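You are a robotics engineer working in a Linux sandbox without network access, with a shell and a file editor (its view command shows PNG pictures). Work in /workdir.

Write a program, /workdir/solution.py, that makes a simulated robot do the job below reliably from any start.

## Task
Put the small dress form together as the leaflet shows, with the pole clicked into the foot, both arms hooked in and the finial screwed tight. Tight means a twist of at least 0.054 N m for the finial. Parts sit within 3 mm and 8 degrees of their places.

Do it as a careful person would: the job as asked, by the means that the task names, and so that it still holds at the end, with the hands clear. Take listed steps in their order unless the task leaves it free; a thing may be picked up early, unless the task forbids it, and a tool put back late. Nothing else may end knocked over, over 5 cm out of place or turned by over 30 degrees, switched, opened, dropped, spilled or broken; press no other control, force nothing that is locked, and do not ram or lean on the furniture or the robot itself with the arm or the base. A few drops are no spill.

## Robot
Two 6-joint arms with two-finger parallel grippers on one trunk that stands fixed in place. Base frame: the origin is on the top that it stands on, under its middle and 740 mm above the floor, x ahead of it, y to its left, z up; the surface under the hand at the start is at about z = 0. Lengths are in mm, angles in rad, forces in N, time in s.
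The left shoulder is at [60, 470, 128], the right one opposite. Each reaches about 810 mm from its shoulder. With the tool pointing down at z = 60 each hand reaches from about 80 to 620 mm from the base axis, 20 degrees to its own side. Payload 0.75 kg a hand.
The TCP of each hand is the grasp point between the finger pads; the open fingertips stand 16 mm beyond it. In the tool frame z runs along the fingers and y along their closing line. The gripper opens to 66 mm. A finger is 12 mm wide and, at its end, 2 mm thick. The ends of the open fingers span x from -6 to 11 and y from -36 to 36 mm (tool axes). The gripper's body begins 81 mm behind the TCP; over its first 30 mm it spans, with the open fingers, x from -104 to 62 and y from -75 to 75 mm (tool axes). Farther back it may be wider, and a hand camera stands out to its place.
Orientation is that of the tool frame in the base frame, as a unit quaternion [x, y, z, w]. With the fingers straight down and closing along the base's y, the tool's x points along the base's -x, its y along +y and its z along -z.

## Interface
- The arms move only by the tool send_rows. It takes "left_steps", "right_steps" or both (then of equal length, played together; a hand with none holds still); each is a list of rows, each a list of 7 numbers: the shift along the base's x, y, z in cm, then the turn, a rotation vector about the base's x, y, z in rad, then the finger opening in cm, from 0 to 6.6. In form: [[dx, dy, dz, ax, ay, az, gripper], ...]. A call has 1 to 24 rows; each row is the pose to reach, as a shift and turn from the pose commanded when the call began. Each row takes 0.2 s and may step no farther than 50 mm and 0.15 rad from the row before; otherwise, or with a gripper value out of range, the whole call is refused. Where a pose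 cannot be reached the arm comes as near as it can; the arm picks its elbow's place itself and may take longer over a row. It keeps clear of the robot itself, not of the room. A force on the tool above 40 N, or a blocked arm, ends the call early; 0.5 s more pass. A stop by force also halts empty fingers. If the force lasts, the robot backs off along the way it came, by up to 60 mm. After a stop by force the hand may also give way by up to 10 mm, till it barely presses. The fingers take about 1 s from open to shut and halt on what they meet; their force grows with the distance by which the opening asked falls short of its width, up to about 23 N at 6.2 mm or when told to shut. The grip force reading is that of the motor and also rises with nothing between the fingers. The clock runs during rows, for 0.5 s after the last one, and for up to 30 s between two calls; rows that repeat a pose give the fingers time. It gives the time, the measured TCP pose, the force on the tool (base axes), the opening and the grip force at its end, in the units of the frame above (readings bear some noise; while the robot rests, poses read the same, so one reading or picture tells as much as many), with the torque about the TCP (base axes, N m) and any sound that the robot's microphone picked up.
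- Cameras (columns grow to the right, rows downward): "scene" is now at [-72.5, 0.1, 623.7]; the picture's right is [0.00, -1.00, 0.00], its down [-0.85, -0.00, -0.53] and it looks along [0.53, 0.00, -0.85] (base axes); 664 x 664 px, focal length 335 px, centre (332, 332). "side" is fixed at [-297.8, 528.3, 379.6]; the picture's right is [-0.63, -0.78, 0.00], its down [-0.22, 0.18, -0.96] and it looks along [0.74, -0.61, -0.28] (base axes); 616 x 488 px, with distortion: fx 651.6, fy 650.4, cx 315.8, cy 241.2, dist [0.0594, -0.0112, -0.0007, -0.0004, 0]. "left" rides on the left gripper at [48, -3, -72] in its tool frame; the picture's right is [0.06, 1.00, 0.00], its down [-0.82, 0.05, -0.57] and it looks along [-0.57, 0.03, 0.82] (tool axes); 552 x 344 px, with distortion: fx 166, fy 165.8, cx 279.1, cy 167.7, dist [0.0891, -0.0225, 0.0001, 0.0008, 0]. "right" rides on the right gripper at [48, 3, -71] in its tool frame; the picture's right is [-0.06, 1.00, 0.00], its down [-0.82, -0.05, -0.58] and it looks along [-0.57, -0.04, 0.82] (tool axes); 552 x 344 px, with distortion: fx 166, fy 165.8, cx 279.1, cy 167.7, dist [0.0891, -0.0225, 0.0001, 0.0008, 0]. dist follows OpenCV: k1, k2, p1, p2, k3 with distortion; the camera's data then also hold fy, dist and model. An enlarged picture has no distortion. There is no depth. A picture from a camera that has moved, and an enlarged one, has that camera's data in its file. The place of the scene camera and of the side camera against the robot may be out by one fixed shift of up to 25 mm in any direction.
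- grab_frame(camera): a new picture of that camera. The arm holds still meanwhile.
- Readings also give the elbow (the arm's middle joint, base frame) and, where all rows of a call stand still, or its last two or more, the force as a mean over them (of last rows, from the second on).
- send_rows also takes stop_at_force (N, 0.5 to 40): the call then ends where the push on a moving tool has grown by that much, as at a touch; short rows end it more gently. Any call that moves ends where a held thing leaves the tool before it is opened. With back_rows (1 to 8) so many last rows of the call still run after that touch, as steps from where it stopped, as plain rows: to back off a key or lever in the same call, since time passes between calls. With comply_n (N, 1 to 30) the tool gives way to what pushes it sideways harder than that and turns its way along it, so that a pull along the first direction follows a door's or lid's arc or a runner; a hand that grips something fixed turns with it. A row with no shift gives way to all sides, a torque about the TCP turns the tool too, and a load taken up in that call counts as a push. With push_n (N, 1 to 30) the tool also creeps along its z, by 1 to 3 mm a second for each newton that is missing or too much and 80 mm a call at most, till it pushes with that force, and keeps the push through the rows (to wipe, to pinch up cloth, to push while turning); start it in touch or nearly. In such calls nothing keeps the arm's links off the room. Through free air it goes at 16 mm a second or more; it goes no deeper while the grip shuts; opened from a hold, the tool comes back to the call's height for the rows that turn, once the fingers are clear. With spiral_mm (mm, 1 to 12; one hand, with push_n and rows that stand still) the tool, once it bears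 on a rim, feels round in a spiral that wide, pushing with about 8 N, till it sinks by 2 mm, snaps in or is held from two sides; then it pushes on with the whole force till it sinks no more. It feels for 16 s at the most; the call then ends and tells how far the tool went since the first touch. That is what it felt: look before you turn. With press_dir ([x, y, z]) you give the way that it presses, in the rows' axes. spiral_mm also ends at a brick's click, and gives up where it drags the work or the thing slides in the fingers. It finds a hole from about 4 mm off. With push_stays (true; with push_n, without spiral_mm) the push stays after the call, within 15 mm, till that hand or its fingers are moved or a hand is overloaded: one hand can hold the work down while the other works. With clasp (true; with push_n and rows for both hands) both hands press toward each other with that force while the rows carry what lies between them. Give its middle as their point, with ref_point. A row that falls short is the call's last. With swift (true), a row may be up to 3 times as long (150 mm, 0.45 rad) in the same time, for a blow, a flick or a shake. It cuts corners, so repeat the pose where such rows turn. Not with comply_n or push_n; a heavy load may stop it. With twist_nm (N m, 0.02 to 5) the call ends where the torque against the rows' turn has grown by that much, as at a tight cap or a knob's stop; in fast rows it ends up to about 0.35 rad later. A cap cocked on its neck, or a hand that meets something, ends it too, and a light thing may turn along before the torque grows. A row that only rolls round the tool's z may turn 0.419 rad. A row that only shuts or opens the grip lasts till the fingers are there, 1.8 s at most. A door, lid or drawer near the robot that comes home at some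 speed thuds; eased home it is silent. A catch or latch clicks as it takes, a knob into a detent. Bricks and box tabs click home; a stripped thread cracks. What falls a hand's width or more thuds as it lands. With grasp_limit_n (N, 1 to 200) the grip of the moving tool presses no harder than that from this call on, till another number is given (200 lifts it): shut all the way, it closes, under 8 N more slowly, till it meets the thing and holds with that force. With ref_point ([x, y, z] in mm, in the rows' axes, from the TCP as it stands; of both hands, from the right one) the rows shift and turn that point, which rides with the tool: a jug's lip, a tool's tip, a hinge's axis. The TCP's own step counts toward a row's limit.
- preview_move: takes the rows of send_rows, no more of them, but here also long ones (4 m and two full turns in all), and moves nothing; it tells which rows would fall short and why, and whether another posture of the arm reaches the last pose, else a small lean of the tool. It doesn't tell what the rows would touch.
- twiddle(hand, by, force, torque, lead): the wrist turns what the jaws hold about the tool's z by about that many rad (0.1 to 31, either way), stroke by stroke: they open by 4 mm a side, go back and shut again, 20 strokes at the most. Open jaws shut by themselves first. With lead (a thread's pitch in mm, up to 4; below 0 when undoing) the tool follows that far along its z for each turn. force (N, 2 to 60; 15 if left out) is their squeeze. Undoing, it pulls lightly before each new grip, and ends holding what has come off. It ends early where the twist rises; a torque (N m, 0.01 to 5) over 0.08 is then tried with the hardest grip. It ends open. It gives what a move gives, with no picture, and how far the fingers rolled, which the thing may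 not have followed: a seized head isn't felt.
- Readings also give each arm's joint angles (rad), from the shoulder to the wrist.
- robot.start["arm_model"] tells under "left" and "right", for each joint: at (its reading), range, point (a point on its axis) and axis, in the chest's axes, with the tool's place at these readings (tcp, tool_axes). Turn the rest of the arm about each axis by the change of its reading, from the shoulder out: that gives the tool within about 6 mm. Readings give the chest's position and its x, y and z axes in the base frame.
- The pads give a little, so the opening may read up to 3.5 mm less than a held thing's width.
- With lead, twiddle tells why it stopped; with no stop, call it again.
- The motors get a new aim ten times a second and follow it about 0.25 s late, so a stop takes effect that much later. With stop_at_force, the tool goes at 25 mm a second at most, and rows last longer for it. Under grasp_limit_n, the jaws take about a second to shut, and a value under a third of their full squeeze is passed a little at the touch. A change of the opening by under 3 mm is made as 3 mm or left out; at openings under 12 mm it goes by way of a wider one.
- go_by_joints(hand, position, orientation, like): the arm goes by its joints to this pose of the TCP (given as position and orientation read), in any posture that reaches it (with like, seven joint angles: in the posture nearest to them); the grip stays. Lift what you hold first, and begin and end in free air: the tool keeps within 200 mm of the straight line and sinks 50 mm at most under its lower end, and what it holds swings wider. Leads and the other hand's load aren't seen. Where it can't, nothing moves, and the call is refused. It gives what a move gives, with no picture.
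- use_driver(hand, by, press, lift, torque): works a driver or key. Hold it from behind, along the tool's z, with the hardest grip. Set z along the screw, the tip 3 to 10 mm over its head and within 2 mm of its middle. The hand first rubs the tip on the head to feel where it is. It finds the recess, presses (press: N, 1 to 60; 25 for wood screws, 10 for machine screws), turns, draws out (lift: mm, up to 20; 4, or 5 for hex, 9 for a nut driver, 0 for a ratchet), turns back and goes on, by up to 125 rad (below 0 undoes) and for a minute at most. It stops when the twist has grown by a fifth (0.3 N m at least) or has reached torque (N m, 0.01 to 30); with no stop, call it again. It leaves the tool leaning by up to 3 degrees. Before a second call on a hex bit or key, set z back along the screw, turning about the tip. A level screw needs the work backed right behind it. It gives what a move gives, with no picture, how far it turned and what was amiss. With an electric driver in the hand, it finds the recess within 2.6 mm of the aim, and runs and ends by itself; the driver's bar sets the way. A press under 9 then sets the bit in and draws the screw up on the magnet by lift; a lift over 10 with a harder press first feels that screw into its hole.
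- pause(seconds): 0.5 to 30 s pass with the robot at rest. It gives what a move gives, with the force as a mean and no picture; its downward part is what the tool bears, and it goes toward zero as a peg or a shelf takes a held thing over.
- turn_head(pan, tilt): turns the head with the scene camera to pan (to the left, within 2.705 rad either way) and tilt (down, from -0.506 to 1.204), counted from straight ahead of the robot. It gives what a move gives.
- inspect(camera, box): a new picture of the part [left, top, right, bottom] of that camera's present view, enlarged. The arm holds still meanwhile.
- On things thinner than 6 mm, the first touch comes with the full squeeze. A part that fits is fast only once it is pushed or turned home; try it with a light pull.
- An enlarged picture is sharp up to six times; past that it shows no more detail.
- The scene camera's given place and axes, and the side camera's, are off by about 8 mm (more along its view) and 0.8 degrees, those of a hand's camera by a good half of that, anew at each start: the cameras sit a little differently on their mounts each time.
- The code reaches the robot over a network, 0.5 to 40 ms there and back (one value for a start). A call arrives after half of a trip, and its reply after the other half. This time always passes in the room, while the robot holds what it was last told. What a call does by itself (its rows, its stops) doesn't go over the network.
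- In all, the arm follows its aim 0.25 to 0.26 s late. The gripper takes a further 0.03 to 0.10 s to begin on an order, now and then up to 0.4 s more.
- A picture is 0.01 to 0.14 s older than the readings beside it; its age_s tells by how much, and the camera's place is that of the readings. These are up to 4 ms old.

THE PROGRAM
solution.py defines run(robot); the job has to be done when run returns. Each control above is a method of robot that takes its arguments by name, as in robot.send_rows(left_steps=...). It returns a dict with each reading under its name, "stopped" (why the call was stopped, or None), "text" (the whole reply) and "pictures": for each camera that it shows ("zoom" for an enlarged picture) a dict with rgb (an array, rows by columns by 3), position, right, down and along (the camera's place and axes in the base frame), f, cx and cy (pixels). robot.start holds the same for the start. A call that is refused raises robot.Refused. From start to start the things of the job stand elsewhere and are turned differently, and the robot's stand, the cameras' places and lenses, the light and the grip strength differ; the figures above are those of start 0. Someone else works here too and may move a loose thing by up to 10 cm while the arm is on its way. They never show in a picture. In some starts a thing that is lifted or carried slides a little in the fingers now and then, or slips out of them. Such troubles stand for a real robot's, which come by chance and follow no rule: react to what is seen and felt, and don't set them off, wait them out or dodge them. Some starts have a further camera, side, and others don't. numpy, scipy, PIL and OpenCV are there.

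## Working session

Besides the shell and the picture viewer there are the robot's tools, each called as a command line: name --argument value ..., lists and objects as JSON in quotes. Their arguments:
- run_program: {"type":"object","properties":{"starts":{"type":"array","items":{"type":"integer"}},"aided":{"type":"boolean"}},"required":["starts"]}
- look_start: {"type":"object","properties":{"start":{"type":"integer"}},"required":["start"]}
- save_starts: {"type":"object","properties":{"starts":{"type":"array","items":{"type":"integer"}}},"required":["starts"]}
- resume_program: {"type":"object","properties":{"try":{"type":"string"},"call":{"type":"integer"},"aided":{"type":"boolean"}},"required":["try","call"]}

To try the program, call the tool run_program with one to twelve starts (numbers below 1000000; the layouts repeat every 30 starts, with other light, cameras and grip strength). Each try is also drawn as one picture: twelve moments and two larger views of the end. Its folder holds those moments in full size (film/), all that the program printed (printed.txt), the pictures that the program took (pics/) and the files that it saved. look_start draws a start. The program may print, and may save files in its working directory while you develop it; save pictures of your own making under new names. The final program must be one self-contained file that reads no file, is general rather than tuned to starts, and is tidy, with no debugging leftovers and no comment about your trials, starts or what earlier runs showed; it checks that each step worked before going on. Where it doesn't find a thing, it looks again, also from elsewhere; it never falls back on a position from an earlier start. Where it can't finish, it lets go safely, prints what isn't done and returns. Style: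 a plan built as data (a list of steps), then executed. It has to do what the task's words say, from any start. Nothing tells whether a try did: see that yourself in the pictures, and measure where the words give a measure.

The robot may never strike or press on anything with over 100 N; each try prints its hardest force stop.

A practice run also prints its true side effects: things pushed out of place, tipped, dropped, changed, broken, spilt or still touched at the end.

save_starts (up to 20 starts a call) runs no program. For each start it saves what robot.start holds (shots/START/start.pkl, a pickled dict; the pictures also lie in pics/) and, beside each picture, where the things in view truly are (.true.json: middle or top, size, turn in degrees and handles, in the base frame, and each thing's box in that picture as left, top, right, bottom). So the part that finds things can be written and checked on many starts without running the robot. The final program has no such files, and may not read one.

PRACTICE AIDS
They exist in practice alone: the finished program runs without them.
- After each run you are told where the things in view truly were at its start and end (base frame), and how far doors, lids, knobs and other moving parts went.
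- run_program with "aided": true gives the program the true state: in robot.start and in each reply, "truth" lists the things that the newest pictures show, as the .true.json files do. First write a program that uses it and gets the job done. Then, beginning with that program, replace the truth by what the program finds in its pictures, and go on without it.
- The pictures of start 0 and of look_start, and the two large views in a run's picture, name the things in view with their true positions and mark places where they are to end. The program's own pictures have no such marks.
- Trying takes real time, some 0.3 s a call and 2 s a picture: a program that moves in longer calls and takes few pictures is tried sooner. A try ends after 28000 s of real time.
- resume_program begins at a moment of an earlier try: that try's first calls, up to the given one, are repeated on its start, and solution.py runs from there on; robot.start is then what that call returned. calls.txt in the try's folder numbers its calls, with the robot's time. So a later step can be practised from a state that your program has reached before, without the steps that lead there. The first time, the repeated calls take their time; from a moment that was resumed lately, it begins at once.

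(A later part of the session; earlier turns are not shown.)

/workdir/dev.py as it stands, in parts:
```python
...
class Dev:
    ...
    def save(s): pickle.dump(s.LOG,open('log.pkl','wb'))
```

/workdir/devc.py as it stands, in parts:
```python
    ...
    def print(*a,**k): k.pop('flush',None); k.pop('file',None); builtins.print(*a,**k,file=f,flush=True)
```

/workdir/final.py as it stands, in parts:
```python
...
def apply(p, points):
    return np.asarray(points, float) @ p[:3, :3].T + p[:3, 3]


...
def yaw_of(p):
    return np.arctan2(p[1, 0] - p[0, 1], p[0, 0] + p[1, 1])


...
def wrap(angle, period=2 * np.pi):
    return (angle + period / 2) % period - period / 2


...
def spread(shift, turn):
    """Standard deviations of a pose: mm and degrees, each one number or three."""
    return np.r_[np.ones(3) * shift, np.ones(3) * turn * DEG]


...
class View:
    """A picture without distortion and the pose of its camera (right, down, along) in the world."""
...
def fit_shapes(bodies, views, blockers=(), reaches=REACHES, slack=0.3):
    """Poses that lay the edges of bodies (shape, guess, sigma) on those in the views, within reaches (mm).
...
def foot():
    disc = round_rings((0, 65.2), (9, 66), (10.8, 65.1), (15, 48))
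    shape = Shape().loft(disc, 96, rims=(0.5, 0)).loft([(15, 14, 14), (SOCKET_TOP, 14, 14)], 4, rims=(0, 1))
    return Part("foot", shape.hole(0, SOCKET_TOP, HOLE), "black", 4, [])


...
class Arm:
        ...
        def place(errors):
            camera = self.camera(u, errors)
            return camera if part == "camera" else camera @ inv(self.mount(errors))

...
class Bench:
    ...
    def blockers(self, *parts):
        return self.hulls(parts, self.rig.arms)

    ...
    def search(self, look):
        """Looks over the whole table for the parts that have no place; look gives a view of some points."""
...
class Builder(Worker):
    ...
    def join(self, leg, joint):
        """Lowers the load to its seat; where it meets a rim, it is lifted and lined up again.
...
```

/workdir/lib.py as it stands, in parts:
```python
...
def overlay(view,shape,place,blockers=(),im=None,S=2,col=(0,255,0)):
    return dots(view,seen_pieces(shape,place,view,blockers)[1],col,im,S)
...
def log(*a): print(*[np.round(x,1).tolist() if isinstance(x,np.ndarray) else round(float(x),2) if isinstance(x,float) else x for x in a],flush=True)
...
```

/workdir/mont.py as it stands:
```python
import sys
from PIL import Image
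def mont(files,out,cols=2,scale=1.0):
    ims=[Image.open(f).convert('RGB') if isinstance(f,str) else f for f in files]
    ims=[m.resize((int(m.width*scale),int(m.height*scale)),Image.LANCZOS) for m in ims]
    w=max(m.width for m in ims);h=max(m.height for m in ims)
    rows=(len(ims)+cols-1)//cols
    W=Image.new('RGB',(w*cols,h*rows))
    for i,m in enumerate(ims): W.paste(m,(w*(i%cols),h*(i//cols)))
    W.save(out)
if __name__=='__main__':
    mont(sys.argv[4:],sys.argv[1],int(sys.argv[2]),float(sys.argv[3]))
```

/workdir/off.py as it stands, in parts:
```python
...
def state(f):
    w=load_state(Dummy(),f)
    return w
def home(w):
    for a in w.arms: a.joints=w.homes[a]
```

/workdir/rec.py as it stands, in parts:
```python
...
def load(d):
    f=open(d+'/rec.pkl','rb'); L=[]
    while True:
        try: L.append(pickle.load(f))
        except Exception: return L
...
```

```bash
cd /workdir; cat src/d_shape.py | sed -n 1,242p
```

```text
# ---------------------------------------------------------------- shapes and their edges

REACHES = (4, 2.5, 1.5, 0.8, 0.5)


class Hull:
    """A convex body as half-spaces."""

    def __init__(self, corners):
        hull = ConvexHull(corners)
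        self.corners, planes = hull.points[np.sort(hull.vertices)], hull.equations
        self.planes = planes[np.unique(np.round(planes, 3), axis=0, return_index=True)[1]]
        self.low, self.high = self.corners.min(0), self.corners.max(0)

    def at(self, p):
        moved = copy.copy(self)
        normals = self.planes[:, :3] @ p[:3, :3].T
        moved.planes = np.c_[normals, self.planes[:, 3] - normals @ p[:3, 3]]
        moved.corners = apply(p, self.corners)
        moved.low, moved.high = moved.corners.min(0), moved.corners.max(0)
        return moved

    def skin(self, spacing):
        """Points on the surface: the corners, and others about so far apart."""
        first, second = np.triu_indices(len(self.corners), 1)
        share = np.linspace(0, 1, int(2 * norm(self.high - self.low) / spacing) + 2)[:, None, None]
        points = (self.corners[first] * share + self.corners[second] * (1 - share)).reshape(-1, 3)
        depth = np.sort(points @ self.planes[:, :3].T + self.planes[:, 3], 1)[:, -3:]
        points = points[np.argsort(-np.sum(depth > -0.05, 1), kind="stable")[:np.sum(depth[:, 2] > -0.05)]]
        return np.unique(np.vstack([self.corners, points[np.unique(points // spacing, axis=0, return_index=True)[1]]]),
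                         axis=0)

    def distance(self, points):
        """Never more than the true distance; below zero inside."""
        return (points @ self.planes[:, :3].T + self.planes[:, 3]).max(-1)

    def in_way(self, eye, points):
        """Whether the body may stand between the eye and any of the points."""
        middle, reach = (self.low + self.high) / 2 - eye, norm(self.high - self.low) / 2 + 1
        rays = unit(points - eye)
        return norm(middle - np.maximum(rays @ middle, 0)[:, None] * rays).min() < reach

    def hides(self, eye, points, grow):
        start = self.planes[:, :3] @ eye + self.planes[:, 3] - grow
        rate = (points - eye) @ self.planes[:, :3].T
        cross = -start / np.where(np.abs(rate) < 1e-9, 1e-9, rate)
        enter = np.where(rate < 0, cross, 0).max(1)
        leave = np.where(rate >= 0, cross, 1).min(1)
        return np.maximum(enter, 0) < np.minimum(leave, 1)


def box(x, y, z):
    return Hull([(a, b, c) for a in x for b in y for c in z])


def ring(z, a, b, count, flats=(0, 0)):
    """Corners of an ellipse (of a rectangle, if four) that straight sides of these half lengths draw apart."""
    angles = (np.arange(count) + 0.5) * 2 * np.pi / count
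    ways = np.c_[np.cos(angles), np.sin(angles)] * (np.sqrt(2) if count == 4 else 1)
    return np.c_[ways * (a, b) + np.sign(ways) * flats, np.full(count, z)]


def cylinder(centre, radius, low, high):
    return Hull(np.vstack([ring(z, radius * 1.04, radius * 1.04, 12) for z in (low, high)]) + [*centre[:2], 0])


def cuts(length):
    return max(1, int(round(length / 2.5)))


class Shape:
    """A rigid thing as convex hulls and as the edge pieces that a picture can show of it.

    Each piece has a point, a tangent, the normals of the two faces that meet there, the way to its
    darker side (or zeros), whether it shows also inside the outline, and a weight.
    """

    def __init__(self):
        self.pieces, self.hulls = np.zeros((0, 17)), []

    def edge(self, place, start, end, normals, dark=(0, 0, 0), sharp=True, weight=1.0):
        count, turn = cuts(norm(end - start)), place[:3, :3]
        rest = np.r_[turn @ unit(end - start), turn @ normals[0], turn @ normals[1], turn @ dark, sharp, weight]
        points = apply(place, start + (np.arange(count)[:, None] + 0.5) / count * (end - start))
        self.pieces = np.vstack([self.pieces, np.c_[points, np.tile(rest, (count, 1))]])

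    def loft(self, rings, count=48, place=np.eye(4), rims=(0.5, 1.0), flats=(0, 0)):
        """A body through rings (z, half length, half width); rims weighs its two edges (None: rounded)."""
        corners = np.array([ring(*r, count, flats) for r in rings])
        after = np.roll(corners, -1, 1)
        faces = unit(np.cross(after[1:] - corners[:-1], corners[1:] - after[:-1]))
        faces = np.concatenate([np.tile(-EZ, (1, count, 1)), faces, np.tile(EZ, (1, count, 1))])
        for k in range(len(rings)):
            rim = {0: rims[0], len(rings) - 1: rims[1]}.get(k)
            for i in range(count):
                if rim != 0:
                    self.edge(place, corners[k, i], after[k, i], (faces[k, i], faces[k + 1, i]),
                              sharp=rim is not None, weight=rim or 1.0)
                if k:
                    self.edge(place, corners[k - 1, i], corners[k, i], (faces[k, i - 1], faces[k, i]), sharp=False)
        self.hulls.append(Hull(apply(place, np.vstack([ring(*r, min(count, 16), flats) for r in rings]))))
        return self

    def band(self, rings, low, high, count=48, place=np.eye(4)):
        """A dark band round a loft."""
        z, a, b = np.array(rings, float).T
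        for level, dark in ((low, EZ), (high, -EZ)):
            here, above = (ring(h, np.interp(h, z, a), np.interp(h, z, b), count) for h in (level, level + 0.1))
            for i in range(count):
                normal = unit(np.cross(here[i] - here[i - 1], above[i] - here[i]))
                self.edge(place, here[i - 1], here[i], (normal, normal), dark)
        return self

    def seams(self, rings):
        """Dark lines up the two broad sides of a loft."""
        (low, _, wide), (high, _, narrow) = rings[0], rings[-1]
        for y in (1, -1):
            normal = unit(np.array([0, y * (high - low), wide - narrow]))
            for x in (0.5, -0.5):
                ends = np.array([(x, y * (wide + 0.2), low), (x, y * (narrow + 0.2), high)])
                self.edge(np.eye(4), *ends, (normal, normal), -2 * x * EX, weight=2.0)
        return self

    def hole(self, x, z, width, facing=1, count=4):
        corners = ring(z, width / 2, width / 2, count)
        for i in range(count):
            inward = -unit((corners[i - 1] + corners[i]) * (1, 1, 0))
            self.edge(pose((x, 0, 0)), corners[i - 1], corners[i], (facing * EZ,) * 2, inward, weight=2.0)
        return self

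    def add(self, other, place):
        ways = (other.pieces[:, 3:15].reshape(-1, 3) @ place[:3, :3].T).reshape(-1, 12)
        self.pieces = np.vstack([self.pieces, np.c_[apply(place, other.pieces[:, :3]), ways, other.pieces[:, 15:]]])
        self.hulls += [hull.at(place) for hull in other.hulls]

    def showing(self, eye):
        """Which pieces show from an eye given in the shape's own frame."""
        points = self.pieces[:, :3]
        first, second = (np.sum(self.pieces[:, k:k + 3] * (eye - points), 1) / norm(eye - points) for k in (6, 9))
        outline = (first > 0) != (second > 0)
        shows = np.where(self.pieces[:, 15] > 0, np.maximum(first, second) > 0.12, outline)
        if len(self.hulls) > 1:
            for hull in self.hulls:
                shows[shows] = ~hull.hides(eye, points[shows], -0.4)
        return shows


def seen_pieces(shape, place, view, blockers):
    """Indices, world points, tangents and dark sides of the pieces that a view can show."""
    eye = view.camera[:3, 3]
    index = np.nonzero(shape.showing(apply(inv(place), eye)))[0]
    points = apply(place, shape.pieces[index, :3])
    keep = view.sees(points, 4)
    for hull in blockers:
        if keep.any() and hull.distance(eye) > 6 and hull.in_way(eye, points[keep]):
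            keep[keep] = ~hull.hides(eye, points[keep], 0.7)
    pieces, turn = shape.pieces[index[keep]], place[:3, :3].T
    return index[keep], points[keep], pieces[:, 3:6] @ turn, pieces[:, 12:15] @ turn


def find_edges(view, points, tangents, dark, reach):
    """For each piece the picture's normal, the offset of the best edge along it, and its strength."""
    pixels, along, normals = view.frame(points, tangents)
    scale = view.f / view.depth(points)
    step = max(0.5, reach / 14)
    offsets = np.arange(-np.ceil(reach / step) - 3, np.ceil(reach / step) + 4) * step
    profile = strips(view.rgb, pixels, along, normals, offsets, np.clip(0.9 * scale, 1, 5))
    slope = gaussian_filter1d(profile, 1.6, axis=1, order=1, mode="nearest") / step
    level = gaussian_filter1d(profile.mean(2), 5, axis=1, mode="nearest") + 30
    side = np.sign(np.sum(view.slopes(points, normals) * dark, 1))[:, None]
    strength = norm(slope) / np.sqrt(3) * (side * slope.mean(2) <= 0)
    preference = np.exp(-(offsets / reach) ** 2) / level / np.sqrt(strength / level + 0.02)
    miss, height = peaks(strength, offsets, preference)
    return normals, miss, height * step * 2 / level.mean(1)


def outline_shift(view, things, blockers, ticks):
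    """The shift of the camera (x and y among ticks) that lays the edges of things on those in the picture."""
    seen = [seen_pieces(thing.shape, thing.place, view, blockers)[1:3] for thing in things]
    points, tangents = (np.vstack(column) for column in zip(*seen))
    level = cv2.GaussianBlur(view.log.mean(2), (0, 0), 1.2)
    slope = np.stack(np.gradient(level)[::-1], -1)

    def score(shift):
        pixels, _, normals = view.frame(points - shift, tangents)
        return np.minimum(np.abs(np.sum(sample(slope, pixels) * normals, 1)), 0.08).sum()

    return max((np.array([x, y, 0]) for x in ticks for y in ticks), key=score)


class Fit:
    """A fitted pose, the share of the expected edges that were there, their number, and the pose's spread.

    Shifts tells for each view by how much things seem moved in it.
    """

    def __init__(self, place, share, count, sigma, shifts):
        self.place, self.share, self.count, self.sigma, self.shifts = place, share, count, sigma, shifts
        self.evidence = count * (2 - 1 / max(share, 0.1))


def fit_shapes(bodies, views, blockers=(), reaches=REACHES, slack=0.3):
    """Poses that lay the edges of bodies (shape, guess, sigma) on those in the views, within reaches (mm).

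    Each camera may stand off its given place by about slack (mm).
    """
    places, shifts, first_shift = [guess for _, guess, _ in bodies], np.zeros((len(views), 3)), 6 * len(bodies)
    sigma = np.r_[np.concatenate([body[2] for body in bodies]), np.repeat(np.ones(len(views)) * slack, 3)]
    information = np.diag(sigma ** -2.0)
    for reach in reaches:
        rows, tried = [np.zeros((0, len(sigma)))], np.zeros(len(bodies))
        misses, noises, owners, marks = [[]], [[]], [[]], [[]]
        hulls = [[hull.at(place) for hull in body[0].hulls] for body, place in zip(bodies, places)]
        for b, (shape, _, _) in enumerate(bodies):
            hiding = [*blockers, *(hull for k, some in enumerate(hulls) if k != b for hull in some)]
            for k, view in enumerate(views):
                index, points, tangents, dark = seen_pieces(shape, shifted(places[b], shifts[k]), view, hiding)
                if len(index) < 3:
                    continue
                scale = view.f / view.depth(points)
                normals, miss, strength = find_edges(view, points, tangents, dark, max(1.5, reach * scale.mean()))
                good = strength > 0.012
                slopes = view.slopes(points[good], normals[good])
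                row = np.zeros((good.sum(), len(sigma)))
                row[:, 6 * b:6 * b + 6] = np.c_[slopes, np.cross(points[good] - places[b][:3, 3], slopes)]
                row[:, first_shift + 3 * k:first_shift + 3 * k + 3] = slopes
                noise = np.hypot(0.35, 0.12 * scale[good] * max(1, reach)) * np.sqrt(1 + 0.03 / strength[good])
                rows.append(row)
                misses.append(miss[good])
                noises.append(noise / np.sqrt(shape.pieces[index[good], 16]))
                owners.append(np.full(good.sum(), b))
                marks.append(np.minimum(strength[good] / 0.07, 1))
                tried[b] += len(index)
        rows, misses, noises, owners, marks = map(np.concatenate, (rows, misses, noises, owners, marks))
        offset = np.r_[np.concatenate([gap(place, body[1]) for body, place in zip(bodies, places)]), shifts.ravel()]
        step, gained = solve_step(rows, misses, noises, offset, information)
        places = [nudge(place, step[6 * b:6 * b + 6]) for b, place in enumerate(places)]
        shifts = shifts + step[first_shift:].reshape(-1, 3)
    counts = np.bincount(owners.astype(int), marks * (np.abs(misses - rows @ step) < 2 * noises), len(bodies))
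    left = np.sqrt(np.diag(np.linalg.inv(gained + information)))
    return [Fit(place, counts[b] / max(tried[b], 1), counts[b], left[6 * b:6 * b + 6], shifts)
            for b, place in enumerate(places)]
```

```bash
cd /workdir; cat rec.py off.py devc.py full.py mk.sh; ls runs/035_start135 | grep -v fit | head -40; ls
```

```text
import pickle,glob,numpy as np,copy,os
from PIL import Image
def strip(r):
    r=dict(r); r['pictures']={k:{a:b for a,b in p.items() if a!='rgb'} for k,p in r.get('pictures',{}).items()}; return r
class Recorder:
    def __init__(s,robot):
        s._r=robot; s.start=robot.start; s.Refused=robot.Refused; s.n=0; s.f=open('rec.pkl','wb'); s.last=robot.start; s.truth={}
        pickle.dump(('start',{},strip(robot.start)),s.f)
    def __getattr__(s,name):
        def call(**k):
            s.n+=1
            try: r=getattr(s._r,name)(**k)
            except s.Refused as e: pickle.dump((name,k,{'refused':str(e)}),s.f); s.f.flush(); raise
            pickle.dump((name,k,strip(r)),s.f); s.f.flush(); s.last=r
            for t in r.get('truth',[]):
                if 'leaflet' not in t['name']: s.truth[t['name'],sum(u['name']==t['name'] and u['centre']<t['centre'] for u in r['truth'])]=t
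            return r
        return call
def load(d):
    f=open(d+'/rec.pkl','rb'); L=[]
    while True:
        try: L.append(pickle.load(f))
        except Exception: return L
class End(BaseException): pass
class Replay:
    class Refused(Exception): pass
    def __init__(s,d,stop=10**9):
        s.d=d; s.L=load(d); s.n=0; s.stop=stop; s.files={}
        for f in sorted(glob.glob(d+'/pics/*.png'),key=lambda f:int(os.path.basename(f).split('_')[0])): s.files.setdefault(os.path.basename(f).split('_')[1][:-4],[]).append(f)
        s.start=s.fill(s.L[0][2]); s.last=s.start
    def fill(s,r):
        r=copy.deepcopy(r)
        for k,p in r['pictures'].items(): s.file=s.files[k].pop(0); p['rgb']=np.array(Image.open(s.file).convert('RGB'))
        return r
    def __getattr__(s,name):
        def call(**k):
            s.n+=1
            if s.n>=min(len(s.L),s.stop): raise End()
            n,kk,r=s.L[s.n]
            if n!=name: print('replay diverged at',s.n,n,name); raise End()
            if 'refused' in r: raise s.Refused(r['refused'])
            s.last=s.fill(r); return s.last
        return call
# offline helpers: state(f) gives a Builder with a dummy robot
exec(open('/workdir/lib.py').read()); exec(open('/workdir/devc.py').read())
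class Dummy:
    class Refused(Exception): pass
def state(f):
    w=load_state(Dummy(),f)
    return w
def home(w):
    for a in w.arms: a.joints=w.homes[a]
# dev helpers on top of lib (exec after lib)
from rec import *
def truth_place(t,foot):
    return np.array(t['centre'])-foot
def foot_of(robot): return np.array([t for t in robot.start['truth'] if 'foot' in t['name']][0]['centre'])*(1,1,0)
def park(rig):
    for arm in rig.arms:
        u=arm.joints.copy(); u[1]-=.25
        rig.follow(arm,[arm.joints,u,arm.readings_for(aimed((230,arm.sign*400,330),0,0))]); rig.anchor(arm); arm.park=arm.joints
    rig.note(rig.robot.turn_head(pan=0.0,tilt=1.0)); rig.place_robot()
def check(bench,truth,foot):
    out=[]
    for k,p in bench.parts.items():
        T=[t for t in truth if p.name in t['name']]
        if p.place is None: out.append(k+' MISSING'); continue
        if not T: out.append(k+' ?'); continue
        t=min(T,key=lambda t:norm(t['centre']-foot-p.centre())); e=p.centre()-(t['centre']-foot)
        dy=wrap(yaw_of(p.place)-t['yaw']*DEG,2*np.pi/p.fold)/DEG if k!='finial' and 'arm' not in k else 0
        dt=lean_of(p.place)/DEG-t['tilt']
        if norm(e)>1.6 or abs(dy)>2 or abs(dt)>3: out.append('%s %s yaw %.0f tilt %.0f/%d'%(k,e.round(1),dy,lean_of(p.place)/DEG,t['tilt']))
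    return out
def pack(v): return dict(rgb=v.rgb.astype(np.uint8),f=v.f,cx=v.centre[0]+.5,cy=v.centre[1]+.5),v.camera
def save_state(w,name):
    """everything the worker knows, to go on from with resume_program"""
    r=w.rig.robot; w.rig.robot=None
    st=dict(arms=[{k:v for k,v in a.__dict__.items() if k!='load'} for a in w.arms],loads=[next((k for k,p in w.parts.items() if p is a.load),None) for a in w.arms],
      foot0=getattr(w,'foot0',None),places={k:(p.place,p.fitted) for k,p in w.parts.items()},sure={k:p.sure for k,p in w.parts.items()},memory=w.bench.memory and pack(w.bench.memory),cam=w.rig.scene_camera,fixed=[h.corners for h in w.bench.fixed],plain=w.rig.plain,
      homes=[w.homes[a] for a in w.arms],start={k:v for k,v in r.start.items()},call=r.n,heard=w.rig.heard)
    w.rig.robot=r; pickle.dump(st,open(name+'.state','wb')); log('STATE',name,'call',r.n)
def load_state(robot,f,cls=None):
    st=pickle.load(open('/workdir/runs/'+f+'.state','rb')); robot.start=st['start']; robot.n=st.get('call',0); w=(cls or Builder)(robot)
    for a,d,l,h in zip(w.arms,st['arms'],st['loads'],st['homes']): a.__dict__.update(d); a.load=w.parts.get(l); w.homes[a]=h
    for k,p in w.parts.items(): p.place,p.fitted=st['places'][k]
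    for k,p in w.parts.items(): p.sure=st.get('sure',{}).get(k,p.place is not None and k!='neck')
    w.bench.memory=View(*st['memory']) if st.get('memory') else None
    w.rig.scene_camera=st['cam']; w.bench.fixed=[Hull(c) for c in st['fixed']]; w.foot0=st.get('foot0',np.array((380,-40,0))); w.rig.plain=st['plain']; w.rig.heard=st.get('heard','snap')
    return w

def tr(robot,foot,*names): return [(t['name'][:8],(np.array(t['centre'])-foot).tolist(),t['tilt'],t['yaw']) for t in robot.last.get('truth',[]) if any(n in t['name'] for n in names)]
def resume(robot,f):
    now=robot.start; robot=Recorder(robot); w=load_state(robot,f); w.rig.note(now); return robot,w
def load_fits(d):
    f=open('/workdir/runs/'+d+'/fits.pkl','rb'); out={}
    while True:
        try: n,vs,fs,bl=pickle.load(f)
        except EOFError: return out
        out[n]=(vs,fs,bl)
def unpack(rec):
    vs,fs,bl=rec; return [View(dict(rgb=cv2.imdecode(b,1),f=f,cx=c[0]+.5,cy=c[1]+.5),cam) for b,f,c,cam in vs],fs,[Hull(c) for c in bl]

import builtins
loud=builtins.print
def quiet():
    """send all printing to log.txt"""
    global print
    f=open('log.txt','w')
    def print(*a,**k): k.pop('flush',None); k.pop('file',None); builtins.print(*a,**k,file=f,flush=True)
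exec(open('/workdir/lib.py').read()); exec(open('/workdir/devc.py').read()); DUMP.append(1)
import traceback
quiet()
FROM=None; UPTO=99
def brief(robot,foot):
    return [(t['name'][:8],(np.array(t['centre'])-foot).astype(int).tolist(),t['tilt'],int(t['yaw'])) for t in robot.truth.values()]
def trouble_hook(w,step):
    log('TROUBLE in',step[0],'call',w.rig.robot.n); log(brief(w.rig.robot,w.foot0)); save_state(w,'t%d'%w.rig.robot.n)
def run(robot):
    first=0
    if FROM: robot,w=resume(robot,FROM[0]); first=FROM[1]; w.foot0=w.__dict__.get('foot0',np.zeros(3))
    else:
        robot=Recorder(robot); w=Builder(robot); w.foot0=foot_of(robot) if 'truth' in robot.start else np.zeros(3)
    for n,step in list(enumerate(PLAN))[first:UPTO]:
        log('=====',n,step[0],'call',robot.n,'cpu',round(time.process_time()-T0),'real',round(time.time()-T1))
        try: ok=carry_out(w,step)
        except Exception: log(traceback.format_exc()); loud(traceback.format_exc()[-600:]); return
        if n==1 and 'truth' in robot.start: log('CHECK',check(w.bench,robot.start['truth'],w.foot0))
        if not ok: log('GAVE UP',step[0]); loud('GAVE UP',step[0]); succeeds(w,'let go',Builder.stand_down); return
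        if n>=3: save_state(w,'p%d'%(n+1))
    log('DONE',robot.n,round(time.time()-T1)); loud('DONE')
#!/bin/bash
# mk.sh NAME driver.py : snapshot src to snap/NAME and make solution.py from a dev driver
mkdir -p snap; rm -rf snap/$1; cp -r src snap/$1; (echo "SRC='/workdir/snap/$1'"; cat ${2:-full.py}) > solution.py
calls.txt
film
film.png
log.txt
p10.state
p11.state
p12.state
p13.state
p14.state
p15.state
p16.state
p17.state
p18.state
p4.state
p5.state
p6.state
p7.state
p8.state
p9.state
pics
printed.txt
rec.pkl
solution.py
__pycache__
build.py
d_show.py
dev.py
devc.py
drops_71_d10.pkl
drops_odd.pkl
drops_odd1.pkl
drops_odd2.pkl
drops_usual.pkl
e1.py
ed.py
exp1.py
exp10.py
exp11.py
exp12.py
exp13.py
exp2.py
exp3.py
exp4.py
exp5.py
exp6.py
exp7.py
exp8.py
exp9.py
expd.py
final.py
full.py
grid.pkl
kin.py
lg.sh
lib.py
m1.png
m2.png
m3.png
m_odd1.png
m_odd2.png
mk.sh
mont.py
o1.txt
o2.txt
off.py
ov.sh
pics
plot.py
rec.py
runs
shots
snap
solution.py
src
src_ctx4
src_ctx7a
src_ctx9a
start0
t1.py
t10.py
t11.py
t12.py
t13.py
t14.py
t15.py
t16.py
t17.py
t18.py
t2.py
t3.py
t4.py
t5.py
t6.py
t7.py
t8.py
t9.py
t_dplan.py
t_drop.py
t_fin.py
t_find.py
t_grid.py
t_hand.py
t_kin.py
t_multi.py
t_orbit.py
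t_plan.py
t_route.py
t_route2.py
t_shape.py
t_slip.py
t_spots.py
t_views.py
t_yaw.py
truth.py
usual.txt
views0.pkl
```

View /workdir/start0/pics/000_scene.png

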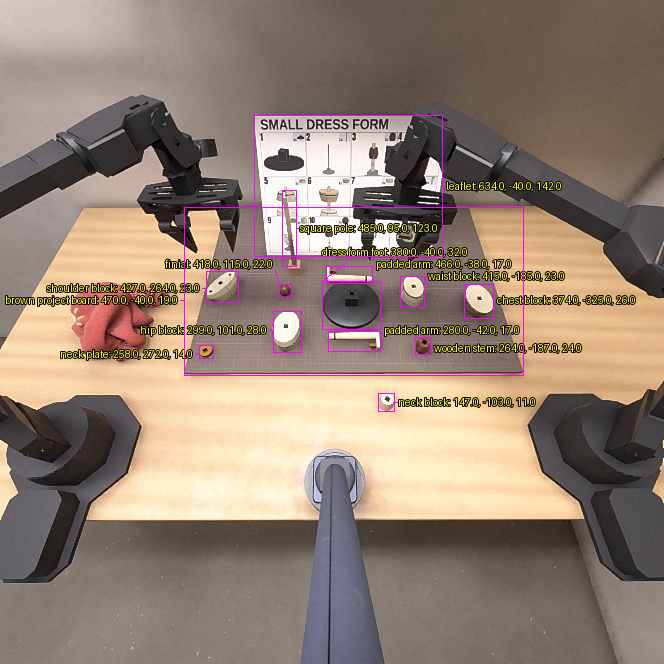

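```bash
cd /workdir; export OMP_NUM_THREADS=1 OPENBLAS_NUM_THREADS=1; cat > t_end.py <<'E'
# last true poses of the parts, relative to the foot.  t_end.py RUN
import sys,glob,numpy as np; from rec import load
for d in sorted(glob.glob('runs/%s_start*'%sys.argv[1])):
    L=load(d); T={}
    for _,_,r in L[-8:]:
        for t in r.get('truth',[]): T[t['name'],t['name']=='padded arm' and t['centre'][1]>[u for u in L[0][2]['truth'] if 'foot' in u['name']][0]['centre'][1]]=t
    f=[t for t in T.values() if 'foot' in t['name']]
    if not f: print(d,'no foot'); continue
    f=f[0]; c=np.array(f['centre'])*(1,1,0)
    print(d[9:],'foot',int(f['yaw']),' | '.join('%s %s %d/%d'%(t['name'].split()[0][:4] if 'pole' not in t['name'] else 'pole',','.join('%d'%x for x in (np.array(t['centre'])-c)[:3 if 'arm' in t['name'] else 2]),t['tilt'],(t['yaw']+45)%90-45) for t in sorted(T.values(),key=lambda t:t['centre'][2]) if any(k in t['name'] for k in('pole','block','arm','plate','stem'))))
E
python3 t_end.py 035; python3 t_end.py 034; cat lib.py; tail -5 runs/035_start135/printed.txt
```

```text
start114 foot -90 wood 1,0 0/-1 | hip 1,0 0/0 | wais 0,0 0/-1 | pole 0,0 0/0 | padd -1,-42,163 3/-2 | padd 2,41,163 3/-2 | ches 0,0 0/-2 | shou 0,0 0/-2 | neck 0,0 0/-1 | neck 0,0 0/0
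start119 foot -90 wood 0,0 0/-2 | hip 0,0 0/-1 | wais 0,0 0/-2 | pole 0,0 0/0 | padd 1,41,163 3/-1 | padd -1,-41,163 3/-1 | ches 0,0 0/-1 | shou 0,0 0/-1 | neck 0,0 0/0 | neck 0,0 0/0
start120 foot -91 wood 1,0 0/-1 | hip 1,0 0/-1 | wais 0,0 0/-2 | pole 0,0 0/-1 | padd 2,41,163 3/-2 | padd -1,-41,163 3/-2 | ches 1,0 0/-1 | shou 0,0 0/-2 | neck 0,0 0/-1 | neck 0,0 0/-1
start121 foot -90 wood 1,1 0/-1 | hip 0,0 0/-1 | wais 0,1 0/-1 | pole 0,0 0/0 | padd 4,41,163 3/-4 | padd -3,-41,163 3/-4 | ches 0,1 0/0 | shou 0,0 0/-4 | neck 0,0 0/0 | neck 0,0 0/0
start123 foot -90 wood 1,0 0/0 | hip 0,-1 0/0 | wais 0,0 0/-1 | pole 0,0 0/0 | padd 0,-42,163 3/0 | padd 0,41,163 3/0 | ches 0,0 0/-1 | shou 0,-1 0/0 | neck 0,-1 0/0 | neck 0,0 0/0
start129 foot -90 wood 0,0 0/0 | hip 0,0 0/0 | wais 0,1 0/0 | pole 0,0 0/0 | padd 1,41,163 3/0 | padd 0,-41,163 3/0 | ches 0,0 0/0 | shou 1,0 0/0 | neck 0,0 0/0 | neck 0,0 0/1
start134 foot -90 wood 0,1 0/0 | hip 0,0 0/0 | wais 0,0 0/-1 | pole 0,0 0/0 | padd 0,41,163 3/0 | padd 0,-41,163 3/0 | ches -1,0 0/0 | shou 0,0 0/0 | neck -1,0 0/0 | neck 0,0 0/0
start135 foot -90 wood 0,0 0/2 | hip 0,0 0/1 | wais 0,0 0/1 | pole 0,0 0/0 | padd -4,41,163 3/4 | padd 3,-41,163 3/4 | ches 0,0 0/4 | shou 0,0 0/4 | neck -1,0 0/0 | neck 0,0 0/0
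start142 foot -90 wood 0,0 0/1 | hip 0,0 0/1 | wais 0,0 0/1 | pole 0,0 0/1 | padd -1,41,163 3/1 | padd 1,-41,163 3/1 | ches 0,0 0/1 | shou 0,0 0/1 | neck 0,0 0/1 | neck 0,0 0/1
start146 foot -90 wood 0,0 0/0 | hip 1,0 0/1 | wais 0,0 0/1 | pole 0,0 0/0 | padd 1,41,163 3/-1 | padd 0,-41,163 3/-1 | ches 0,0 0/0 | shou 1,0 0/-1 | neck 1,0 0/1 | neck 0,0 0/0
start147 foot -90 wood 1,0 0/0 | hip 1,0 0/1 | wais 1,0 0/0 | pole 0,0 0/0 | padd 0,41,163 3/0 | padd 0,-41,163 3/0 | ches 1,0 0/0 | shou 0,0 0/0 | neck 0,0 0/0 | neck 0,0 0/0
start8 foot -90 wood 0,0 0/0 | hip 0,0 0/0 | wais 0,0 0/0 | pole 0,0 0/0 | padd 0,41,163 3/0 | padd 0,-41,163 3/0 | ches 0,0 0/0 | shou 0,0 0/0 | neck 0,0 0/0 | neck 0,0 0/-1
runs/034_start10 no foot
start102 foot -90 wood 0,0 0/0 | hip 0,-1 0/1 | wais 0,-1 0/1 | pole 0,0 0/0 | padd 0,41,163 3/1 | padd 1,-42,163 3/1 | ches 0,0 0/0 | shou 0,0 0/1 | neck 0,-1 0/0 | neck 1,-1 0/0
start107 foot -90 wood 0,0 0/0 | hip 1,0 0/0 | wais 1,0 0/1 | pole 0,0 0/0 | padd -1,41,163 3/1 | padd 2,-42,163 3/1 | ches 1,-1 0/1 | shou 1,-1 0/1 | neck 1,0 0/0 | neck 0,0 0/0
start111 foot -90 wood 0,-1 0/0 | hip 0,-1 0/0 | wais 0,0 0/0 | pole 0,0 0/0 | padd -1,-42,163 3/-2 | padd 2,41,163 3/-2 | ches 0,-1 0/0 | shou 0,-1 0/-2 | neck 0,0 0/0 | neck 0,0 0/2
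runs/034_start114 no foot
start119 foot -90 neck 55,-140 0/37 | padd -105,-119,17 88/0 | neck -176,123 32/-39 | wood 1,0 0/1 | hip 1,0 0/2 | wais 0,0 0/1 | pole 0,0 0/0 | padd -2,41,162 4/3 | ches 0,0 0/1 | shou 0,0 0/3
start13 foot -90 wood 1,0 0/0 | hip 0,0 0/1 | wais 1,0 0/0 | pole 0,0 0/0 | padd 0,41,163 3/0 | padd 0,-41,163 3/0 | ches 1,0 0/0 | shou 0,0 0/0 | neck 0,0 0/0 | neck 1,0 0/0
start20 foot -90 wood 0,0 0/-1 | hip 0,-1 0/0 | wais 0,-1 0/-1 | pole 0,0 0/0 | padd -1,-42,163 3/-1 | padd 0,41,163 3/-1 | ches 0,-1 0/-1 | shou 0,-1 0/-1 | neck 0,0 0/-1 | neck 0,0 0/0
runs/034_start8 no foot
start96 foot -90 wood 0,0 0/-1 | hip 0,0 0/-1 | wais 0,0 0/-1 | pole 0,0 0/-1 | padd -1,41,163 3/0 | padd -1,-41,163 3/0 | ches 0,0 0/0 | shou -1,0 0/0 | neck 0,0 0/0 | neck 0,0 0/-1
import glob,pickle,sys,time; sys.path.insert(0,"/workdir")
for _f in sorted(glob.glob(globals().get('SRC','/workdir/src')+'/*.py')): exec(compile(open(_f).read(),_f,'exec'))
from PIL import Image
from mont import mont
np.set_printoptions(precision=2,suppress=True,linewidth=200)
def campose(p):
    R=np.array([p['right'],p['down'],p['along']]).T; u,_,vt=np.linalg.svd(R); return pose(p['position'],u@vt)
def pinhole(p): return p
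def dots(view,pts,col=(0,255,0),im=None,S=2):
    if im is None: im=cv2.resize(view.rgb.astype(np.uint8),None,fx=S,fy=S,interpolation=cv2.INTER_CUBIC)
    pts=np.asarray(pts)
    if len(pts)==0: return im
    uv=view.project(pts)[view.depth(pts)>5] if pts.shape[1]==3 else pts
    for u in uv[view.inside(uv)]: cv2.circle(im,tuple(np.round(((u+.5)*S-.5)*16).astype(int).tolist()),16,col,-1,cv2.LINE_AA,4)
    return im
def overlay(view,shape,place,blockers=(),im=None,S=2,col=(0,255,0)):
    return dots(view,seen_pieces(shape,place,view,blockers)[1],col,im,S)
def crop(view,im,pts,S=2,pad=25,size=400):
    uv=(view.project(pts)+.5)*S; lo=uv.min(0)-pad;hi=uv.max(0)+pad;c=(lo+hi)/2;h=(hi-lo).max()/2
    return Image.fromarray(im).crop(tuple(int(x) for x in(*(c-h),*(c+h)))).resize((size,size),Image.LANCZOS)
DEV=[]
T0=time.process_time(); T1=time.time()
def log(*a): print(*[np.round(x,1).tolist() if isinstance(x,np.ndarray) else round(float(x),2) if isinstance(x,float) else x for x in a],flush=True)
NSHOW=[0]; DUMP=[]
def show(views,fits,blockers):
    ims=[]
    for k,v in enumerate(views):
        im=None
        for (p,f),col in zip(fits,((0,255,0),(255,0,255),(0,255,255))): im=overlay(v,p.shape,shifted(f.place,f.shifts[k]),blockers,im,1,col)
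        ims.append(Image.fromarray(im))
    if DUMP: pickle.dump((NSHOW[0]+1,[(cv2.imencode('.png',v.rgb.astype(np.uint8))[1],v.f,v.centre,v.camera) for v in views],[(p.name,f.place,f.shifts,f.share) for p,f in fits],[h.corners for h in blockers]),open('fits.pkl','ab'))
    NSHOW[0]+=1; mont(ims,'fit%03d.jpg'%NSHOW[0],len(ims),1)
    print('[f%d]'%NSHOW[0],end='')
DONE
```

```bash
cd /workdir; export OMP_NUM_THREADS=1 OPENBLAS_NUM_THREADS=1; cat > t_skew.py <<'E'
exec(open('/workdir/off.py').read())
import re,os
for d in sorted(glob.glob('runs/035_start*')):
    name=d[5:]; L=load(d)
    call=int(re.search(r'STATE p13 call (\d+)',open(d+'/log.txt').read())[1])
    w=state(name+'/p13'); home(w)
    n=next(n for n in range(call+1,len(L)) if L[n][0]=='inspect' and L[n][1]['camera']=='scene')
    zooms=sorted(glob.glob(d+'/pics/*_zoom.png'),key=lambda f:int(os.path.basename(f).split('_')[0]))
    k=sum('zoom' in r.get('pictures',{}) for _,_,r in L[:n])
    p=dict(L[n][2]['pictures']['zoom']); p['rgb']=np.array(Image.open(zooms[k]).convert('RGB'))
    view=View(p,w.rig.scene_camera); T={t['name'].split()[0]:t['yaw'] for t in L[n][2]['truth']}
    foot=w.parts['foot']; sh=w.parts['shoulder']; arms=[w.parts['first arm'],w.parts['second arm']]
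    Y=lambda p: round(wrap(yaw_of(p),np.pi/2)/DEG,1)
    ff=fit_shapes([(foot.shape,foot.place,spread([1,1,.1],[.1,.1,3]))],[view],w.bench.blockers(foot))[0]
    fs=fit_shapes([(sh.shape,sh.place,spread([1,1,.3],[.3,.3,4]))],[view],w.bench.blockers(sh))[0]
    fa=[fit_shapes([(a.shape,a.place,spread([3,1,.3],[2,2,4]))],[view],w.bench.blockers(a))[0] for a in arms]
    dd=fa[0].place[:3,3]-fa[1].place[:3,3]; dm=apply(fa[0].place,arms[0].middle)-apply(fa[1].place,arms[0].middle)
    print(name[9:],'f',int(view.f),'foot true',(T['dress']+45)%90-45,'kept',Y(foot.place),'fit',Y(ff.place),round(ff.sigma[5]/DEG,2),'| shoulder true',(T['shoulder']+45)%90-45,'kept',Y(sh.place),'fit',Y(fs.place),round(fs.sigma[5]/DEG,2),round(fs.share,2),'arms',round(wrap(np.arctan2(dd[1],dd[0]),np.pi/2)/DEG,1),round(wrap(np.arctan2(dm[1],dm[0]),np.pi/2)/DEG,1))
    if name.endswith(('135','121')): im=overlay(view,sh.shape,fs.place,w.bench.blockers(sh),None,1); im=overlay(view,foot.shape,ff.place,w.bench.blockers(foot),im,1); Image.fromarray(im).save('m%d.png'%(1+name.endswith('135')))
E
python3 t_skew.py
```

```text
Traceback (most recent call last):
  File "/workdir/t_skew.py", line 18, in <module>
    print(name[9:],'f',int(view.f),'foot true',(T['dress']+45)%90-45,'kept',Y(foot.place),'fit',Y(ff.place),round(ff.sigma[5]/DEG,2),'| shoulder true',(T['shoulder']+45)%90-45,'kept',Y(sh.place),'fit',Y(fs.place),round(fs.sigma[5]/DEG,2),round(fs.share,2),'arms',round(wrap(np.arctan2(dd[1],dd[0]),np.pi/2)/DEG,1),round(wrap(np.arctan2(dm[1],dm[0]),np.pi/2)/DEG,1))
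                                                ~^^^^^^^^^
KeyError: 'dress'
```

```bash
cd /workdir; export OMP_NUM_THREADS=1 OPENBLAS_NUM_THREADS=1; sed -i "s/T={t\['name'\].split()\[0\]:t\['yaw'\] for t in L\[n\]\[2\]\['truth'\]}/T={t['name'].split()[0]:t['yaw'] for r in L[:n+1] for t in r[2].get('truth',[])}/" t_skew.py; python3 t_skew.py
```

```text
114 f 1755 foot true 0.0 kept 0.1 fit 1.2 0.3 | shoulder true -2.0 kept -0.2 fit -2.1 0.24 0.66 arms -1.4 -1.5Traceback (most recent call last):
  File "/workdir/t_skew.py", line 6, in <module>
    w=state(name+'/p13'); home(w)
  File "<string>", line 6, in state
  File "<string>", line 31, in load_state
  File "/workdir/src/l_work.py", line 11, in __init__
    self.bench = Bench(self.rig)
                 ~~~~~^^^^^^^^^^
  File "/workdir/src/j_bench.py", line 40, in __init__
    self.rig, self.parts, self.fixed, self.memory = rig, kit(), [], None
                                                         ~~~^^
  File "/workdir/src/e_parts.py", line 156, in kit
    "foot": foot(), "pole": pole(), "first arm": padded_arm(), "second arm": padded_arm(), "finial": finial(),
            ~~~~^^
TypeError: 'Part' object is not callable
```

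```bash
cd /workdir; export OMP_NUM_THREADS=1 OPENBLAS_NUM_THREADS=1; sed -i "s/foot=w.parts/ft=w.parts/; s/foot\.shape/ft.shape/g; s/foot\.place/ft.place/g; s/blockers(foot)/blockers(ft)/g" t_skew.py; python3 t_skew.py
```

```text
114 f 1755 foot true 0.0 kept 0.1 fit 1.2 0.3 | shoulder true -2.0 kept -0.2 fit -2.1 0.24 0.66 arms -1.4 -1.5
119 f 1759 foot true 0.0 kept 0.4 fit 1.1 0.28 | shoulder true -1.0 kept 0.4 fit -1.3 0.3 0.59 arms -2.4 -2.0
120 f 1767 foot true 0.0 kept -1.2 fit -0.3 0.33 | shoulder true -1.0 kept -0.9 fit -0.9 0.38 0.71 arms -0.7 -0.8
121 f 1698 foot true 0.0 kept -0.7 fit -0.3 0.35 | shoulder true -5.0 kept -5.2 fit -5.1 0.43 0.6 arms -3.8 -4.9
123 f 1587 foot true 0.0 kept -0.1 fit 1.0 0.26 | shoulder true 0.0 kept 0.1 fit -0.1 0.35 0.47 arms 0.8 0.1
129 f 1844 foot true 0.0 kept 0.4 fit 1.0 0.29 | shoulder true 0.0 kept 0.4 fit -0.3 0.39 0.53 arms -1.2 -0.3
134 f 1610 foot true 0.0 kept 0.3 fit -0.0 0.29 | shoulder true 0.0 kept 0.9 fit 0.3 0.41 0.62 arms 2.5 1.4
135 f 1632 foot true 0.0 kept 0.5 fit 0.9 0.27 | shoulder true 6.0 kept 5.0 fit 5.6 0.32 0.56 arms 7.0 6.7
142 f 1877 foot true 0.0 kept 1.1 fit 1.4 0.28 | shoulder true 1.0 kept 1.7 fit 1.5 0.3 0.59 arms 2.1 2.1
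146 f 1843 foot true 0.0 kept 0.3 fit 0.9 0.25 | shoulder true -1.0 kept -0.5 fit -1.0 0.31 0.6 arms 0.0 -0.4
147 f 1820 foot true 0.0 kept 0.1 fit 0.7 0.26 | shoulder true 0.0 kept -0.6 fit -0.0 0.34 0.39 arms 0.1 -0.3
8 f 1833 foot true 0.0 kept 0.9 fit 0.8 0.26 | shoulder true 0.0 kept 1.0 fit 0.3 0.19 0.7 arms -0.3 -0.5
```

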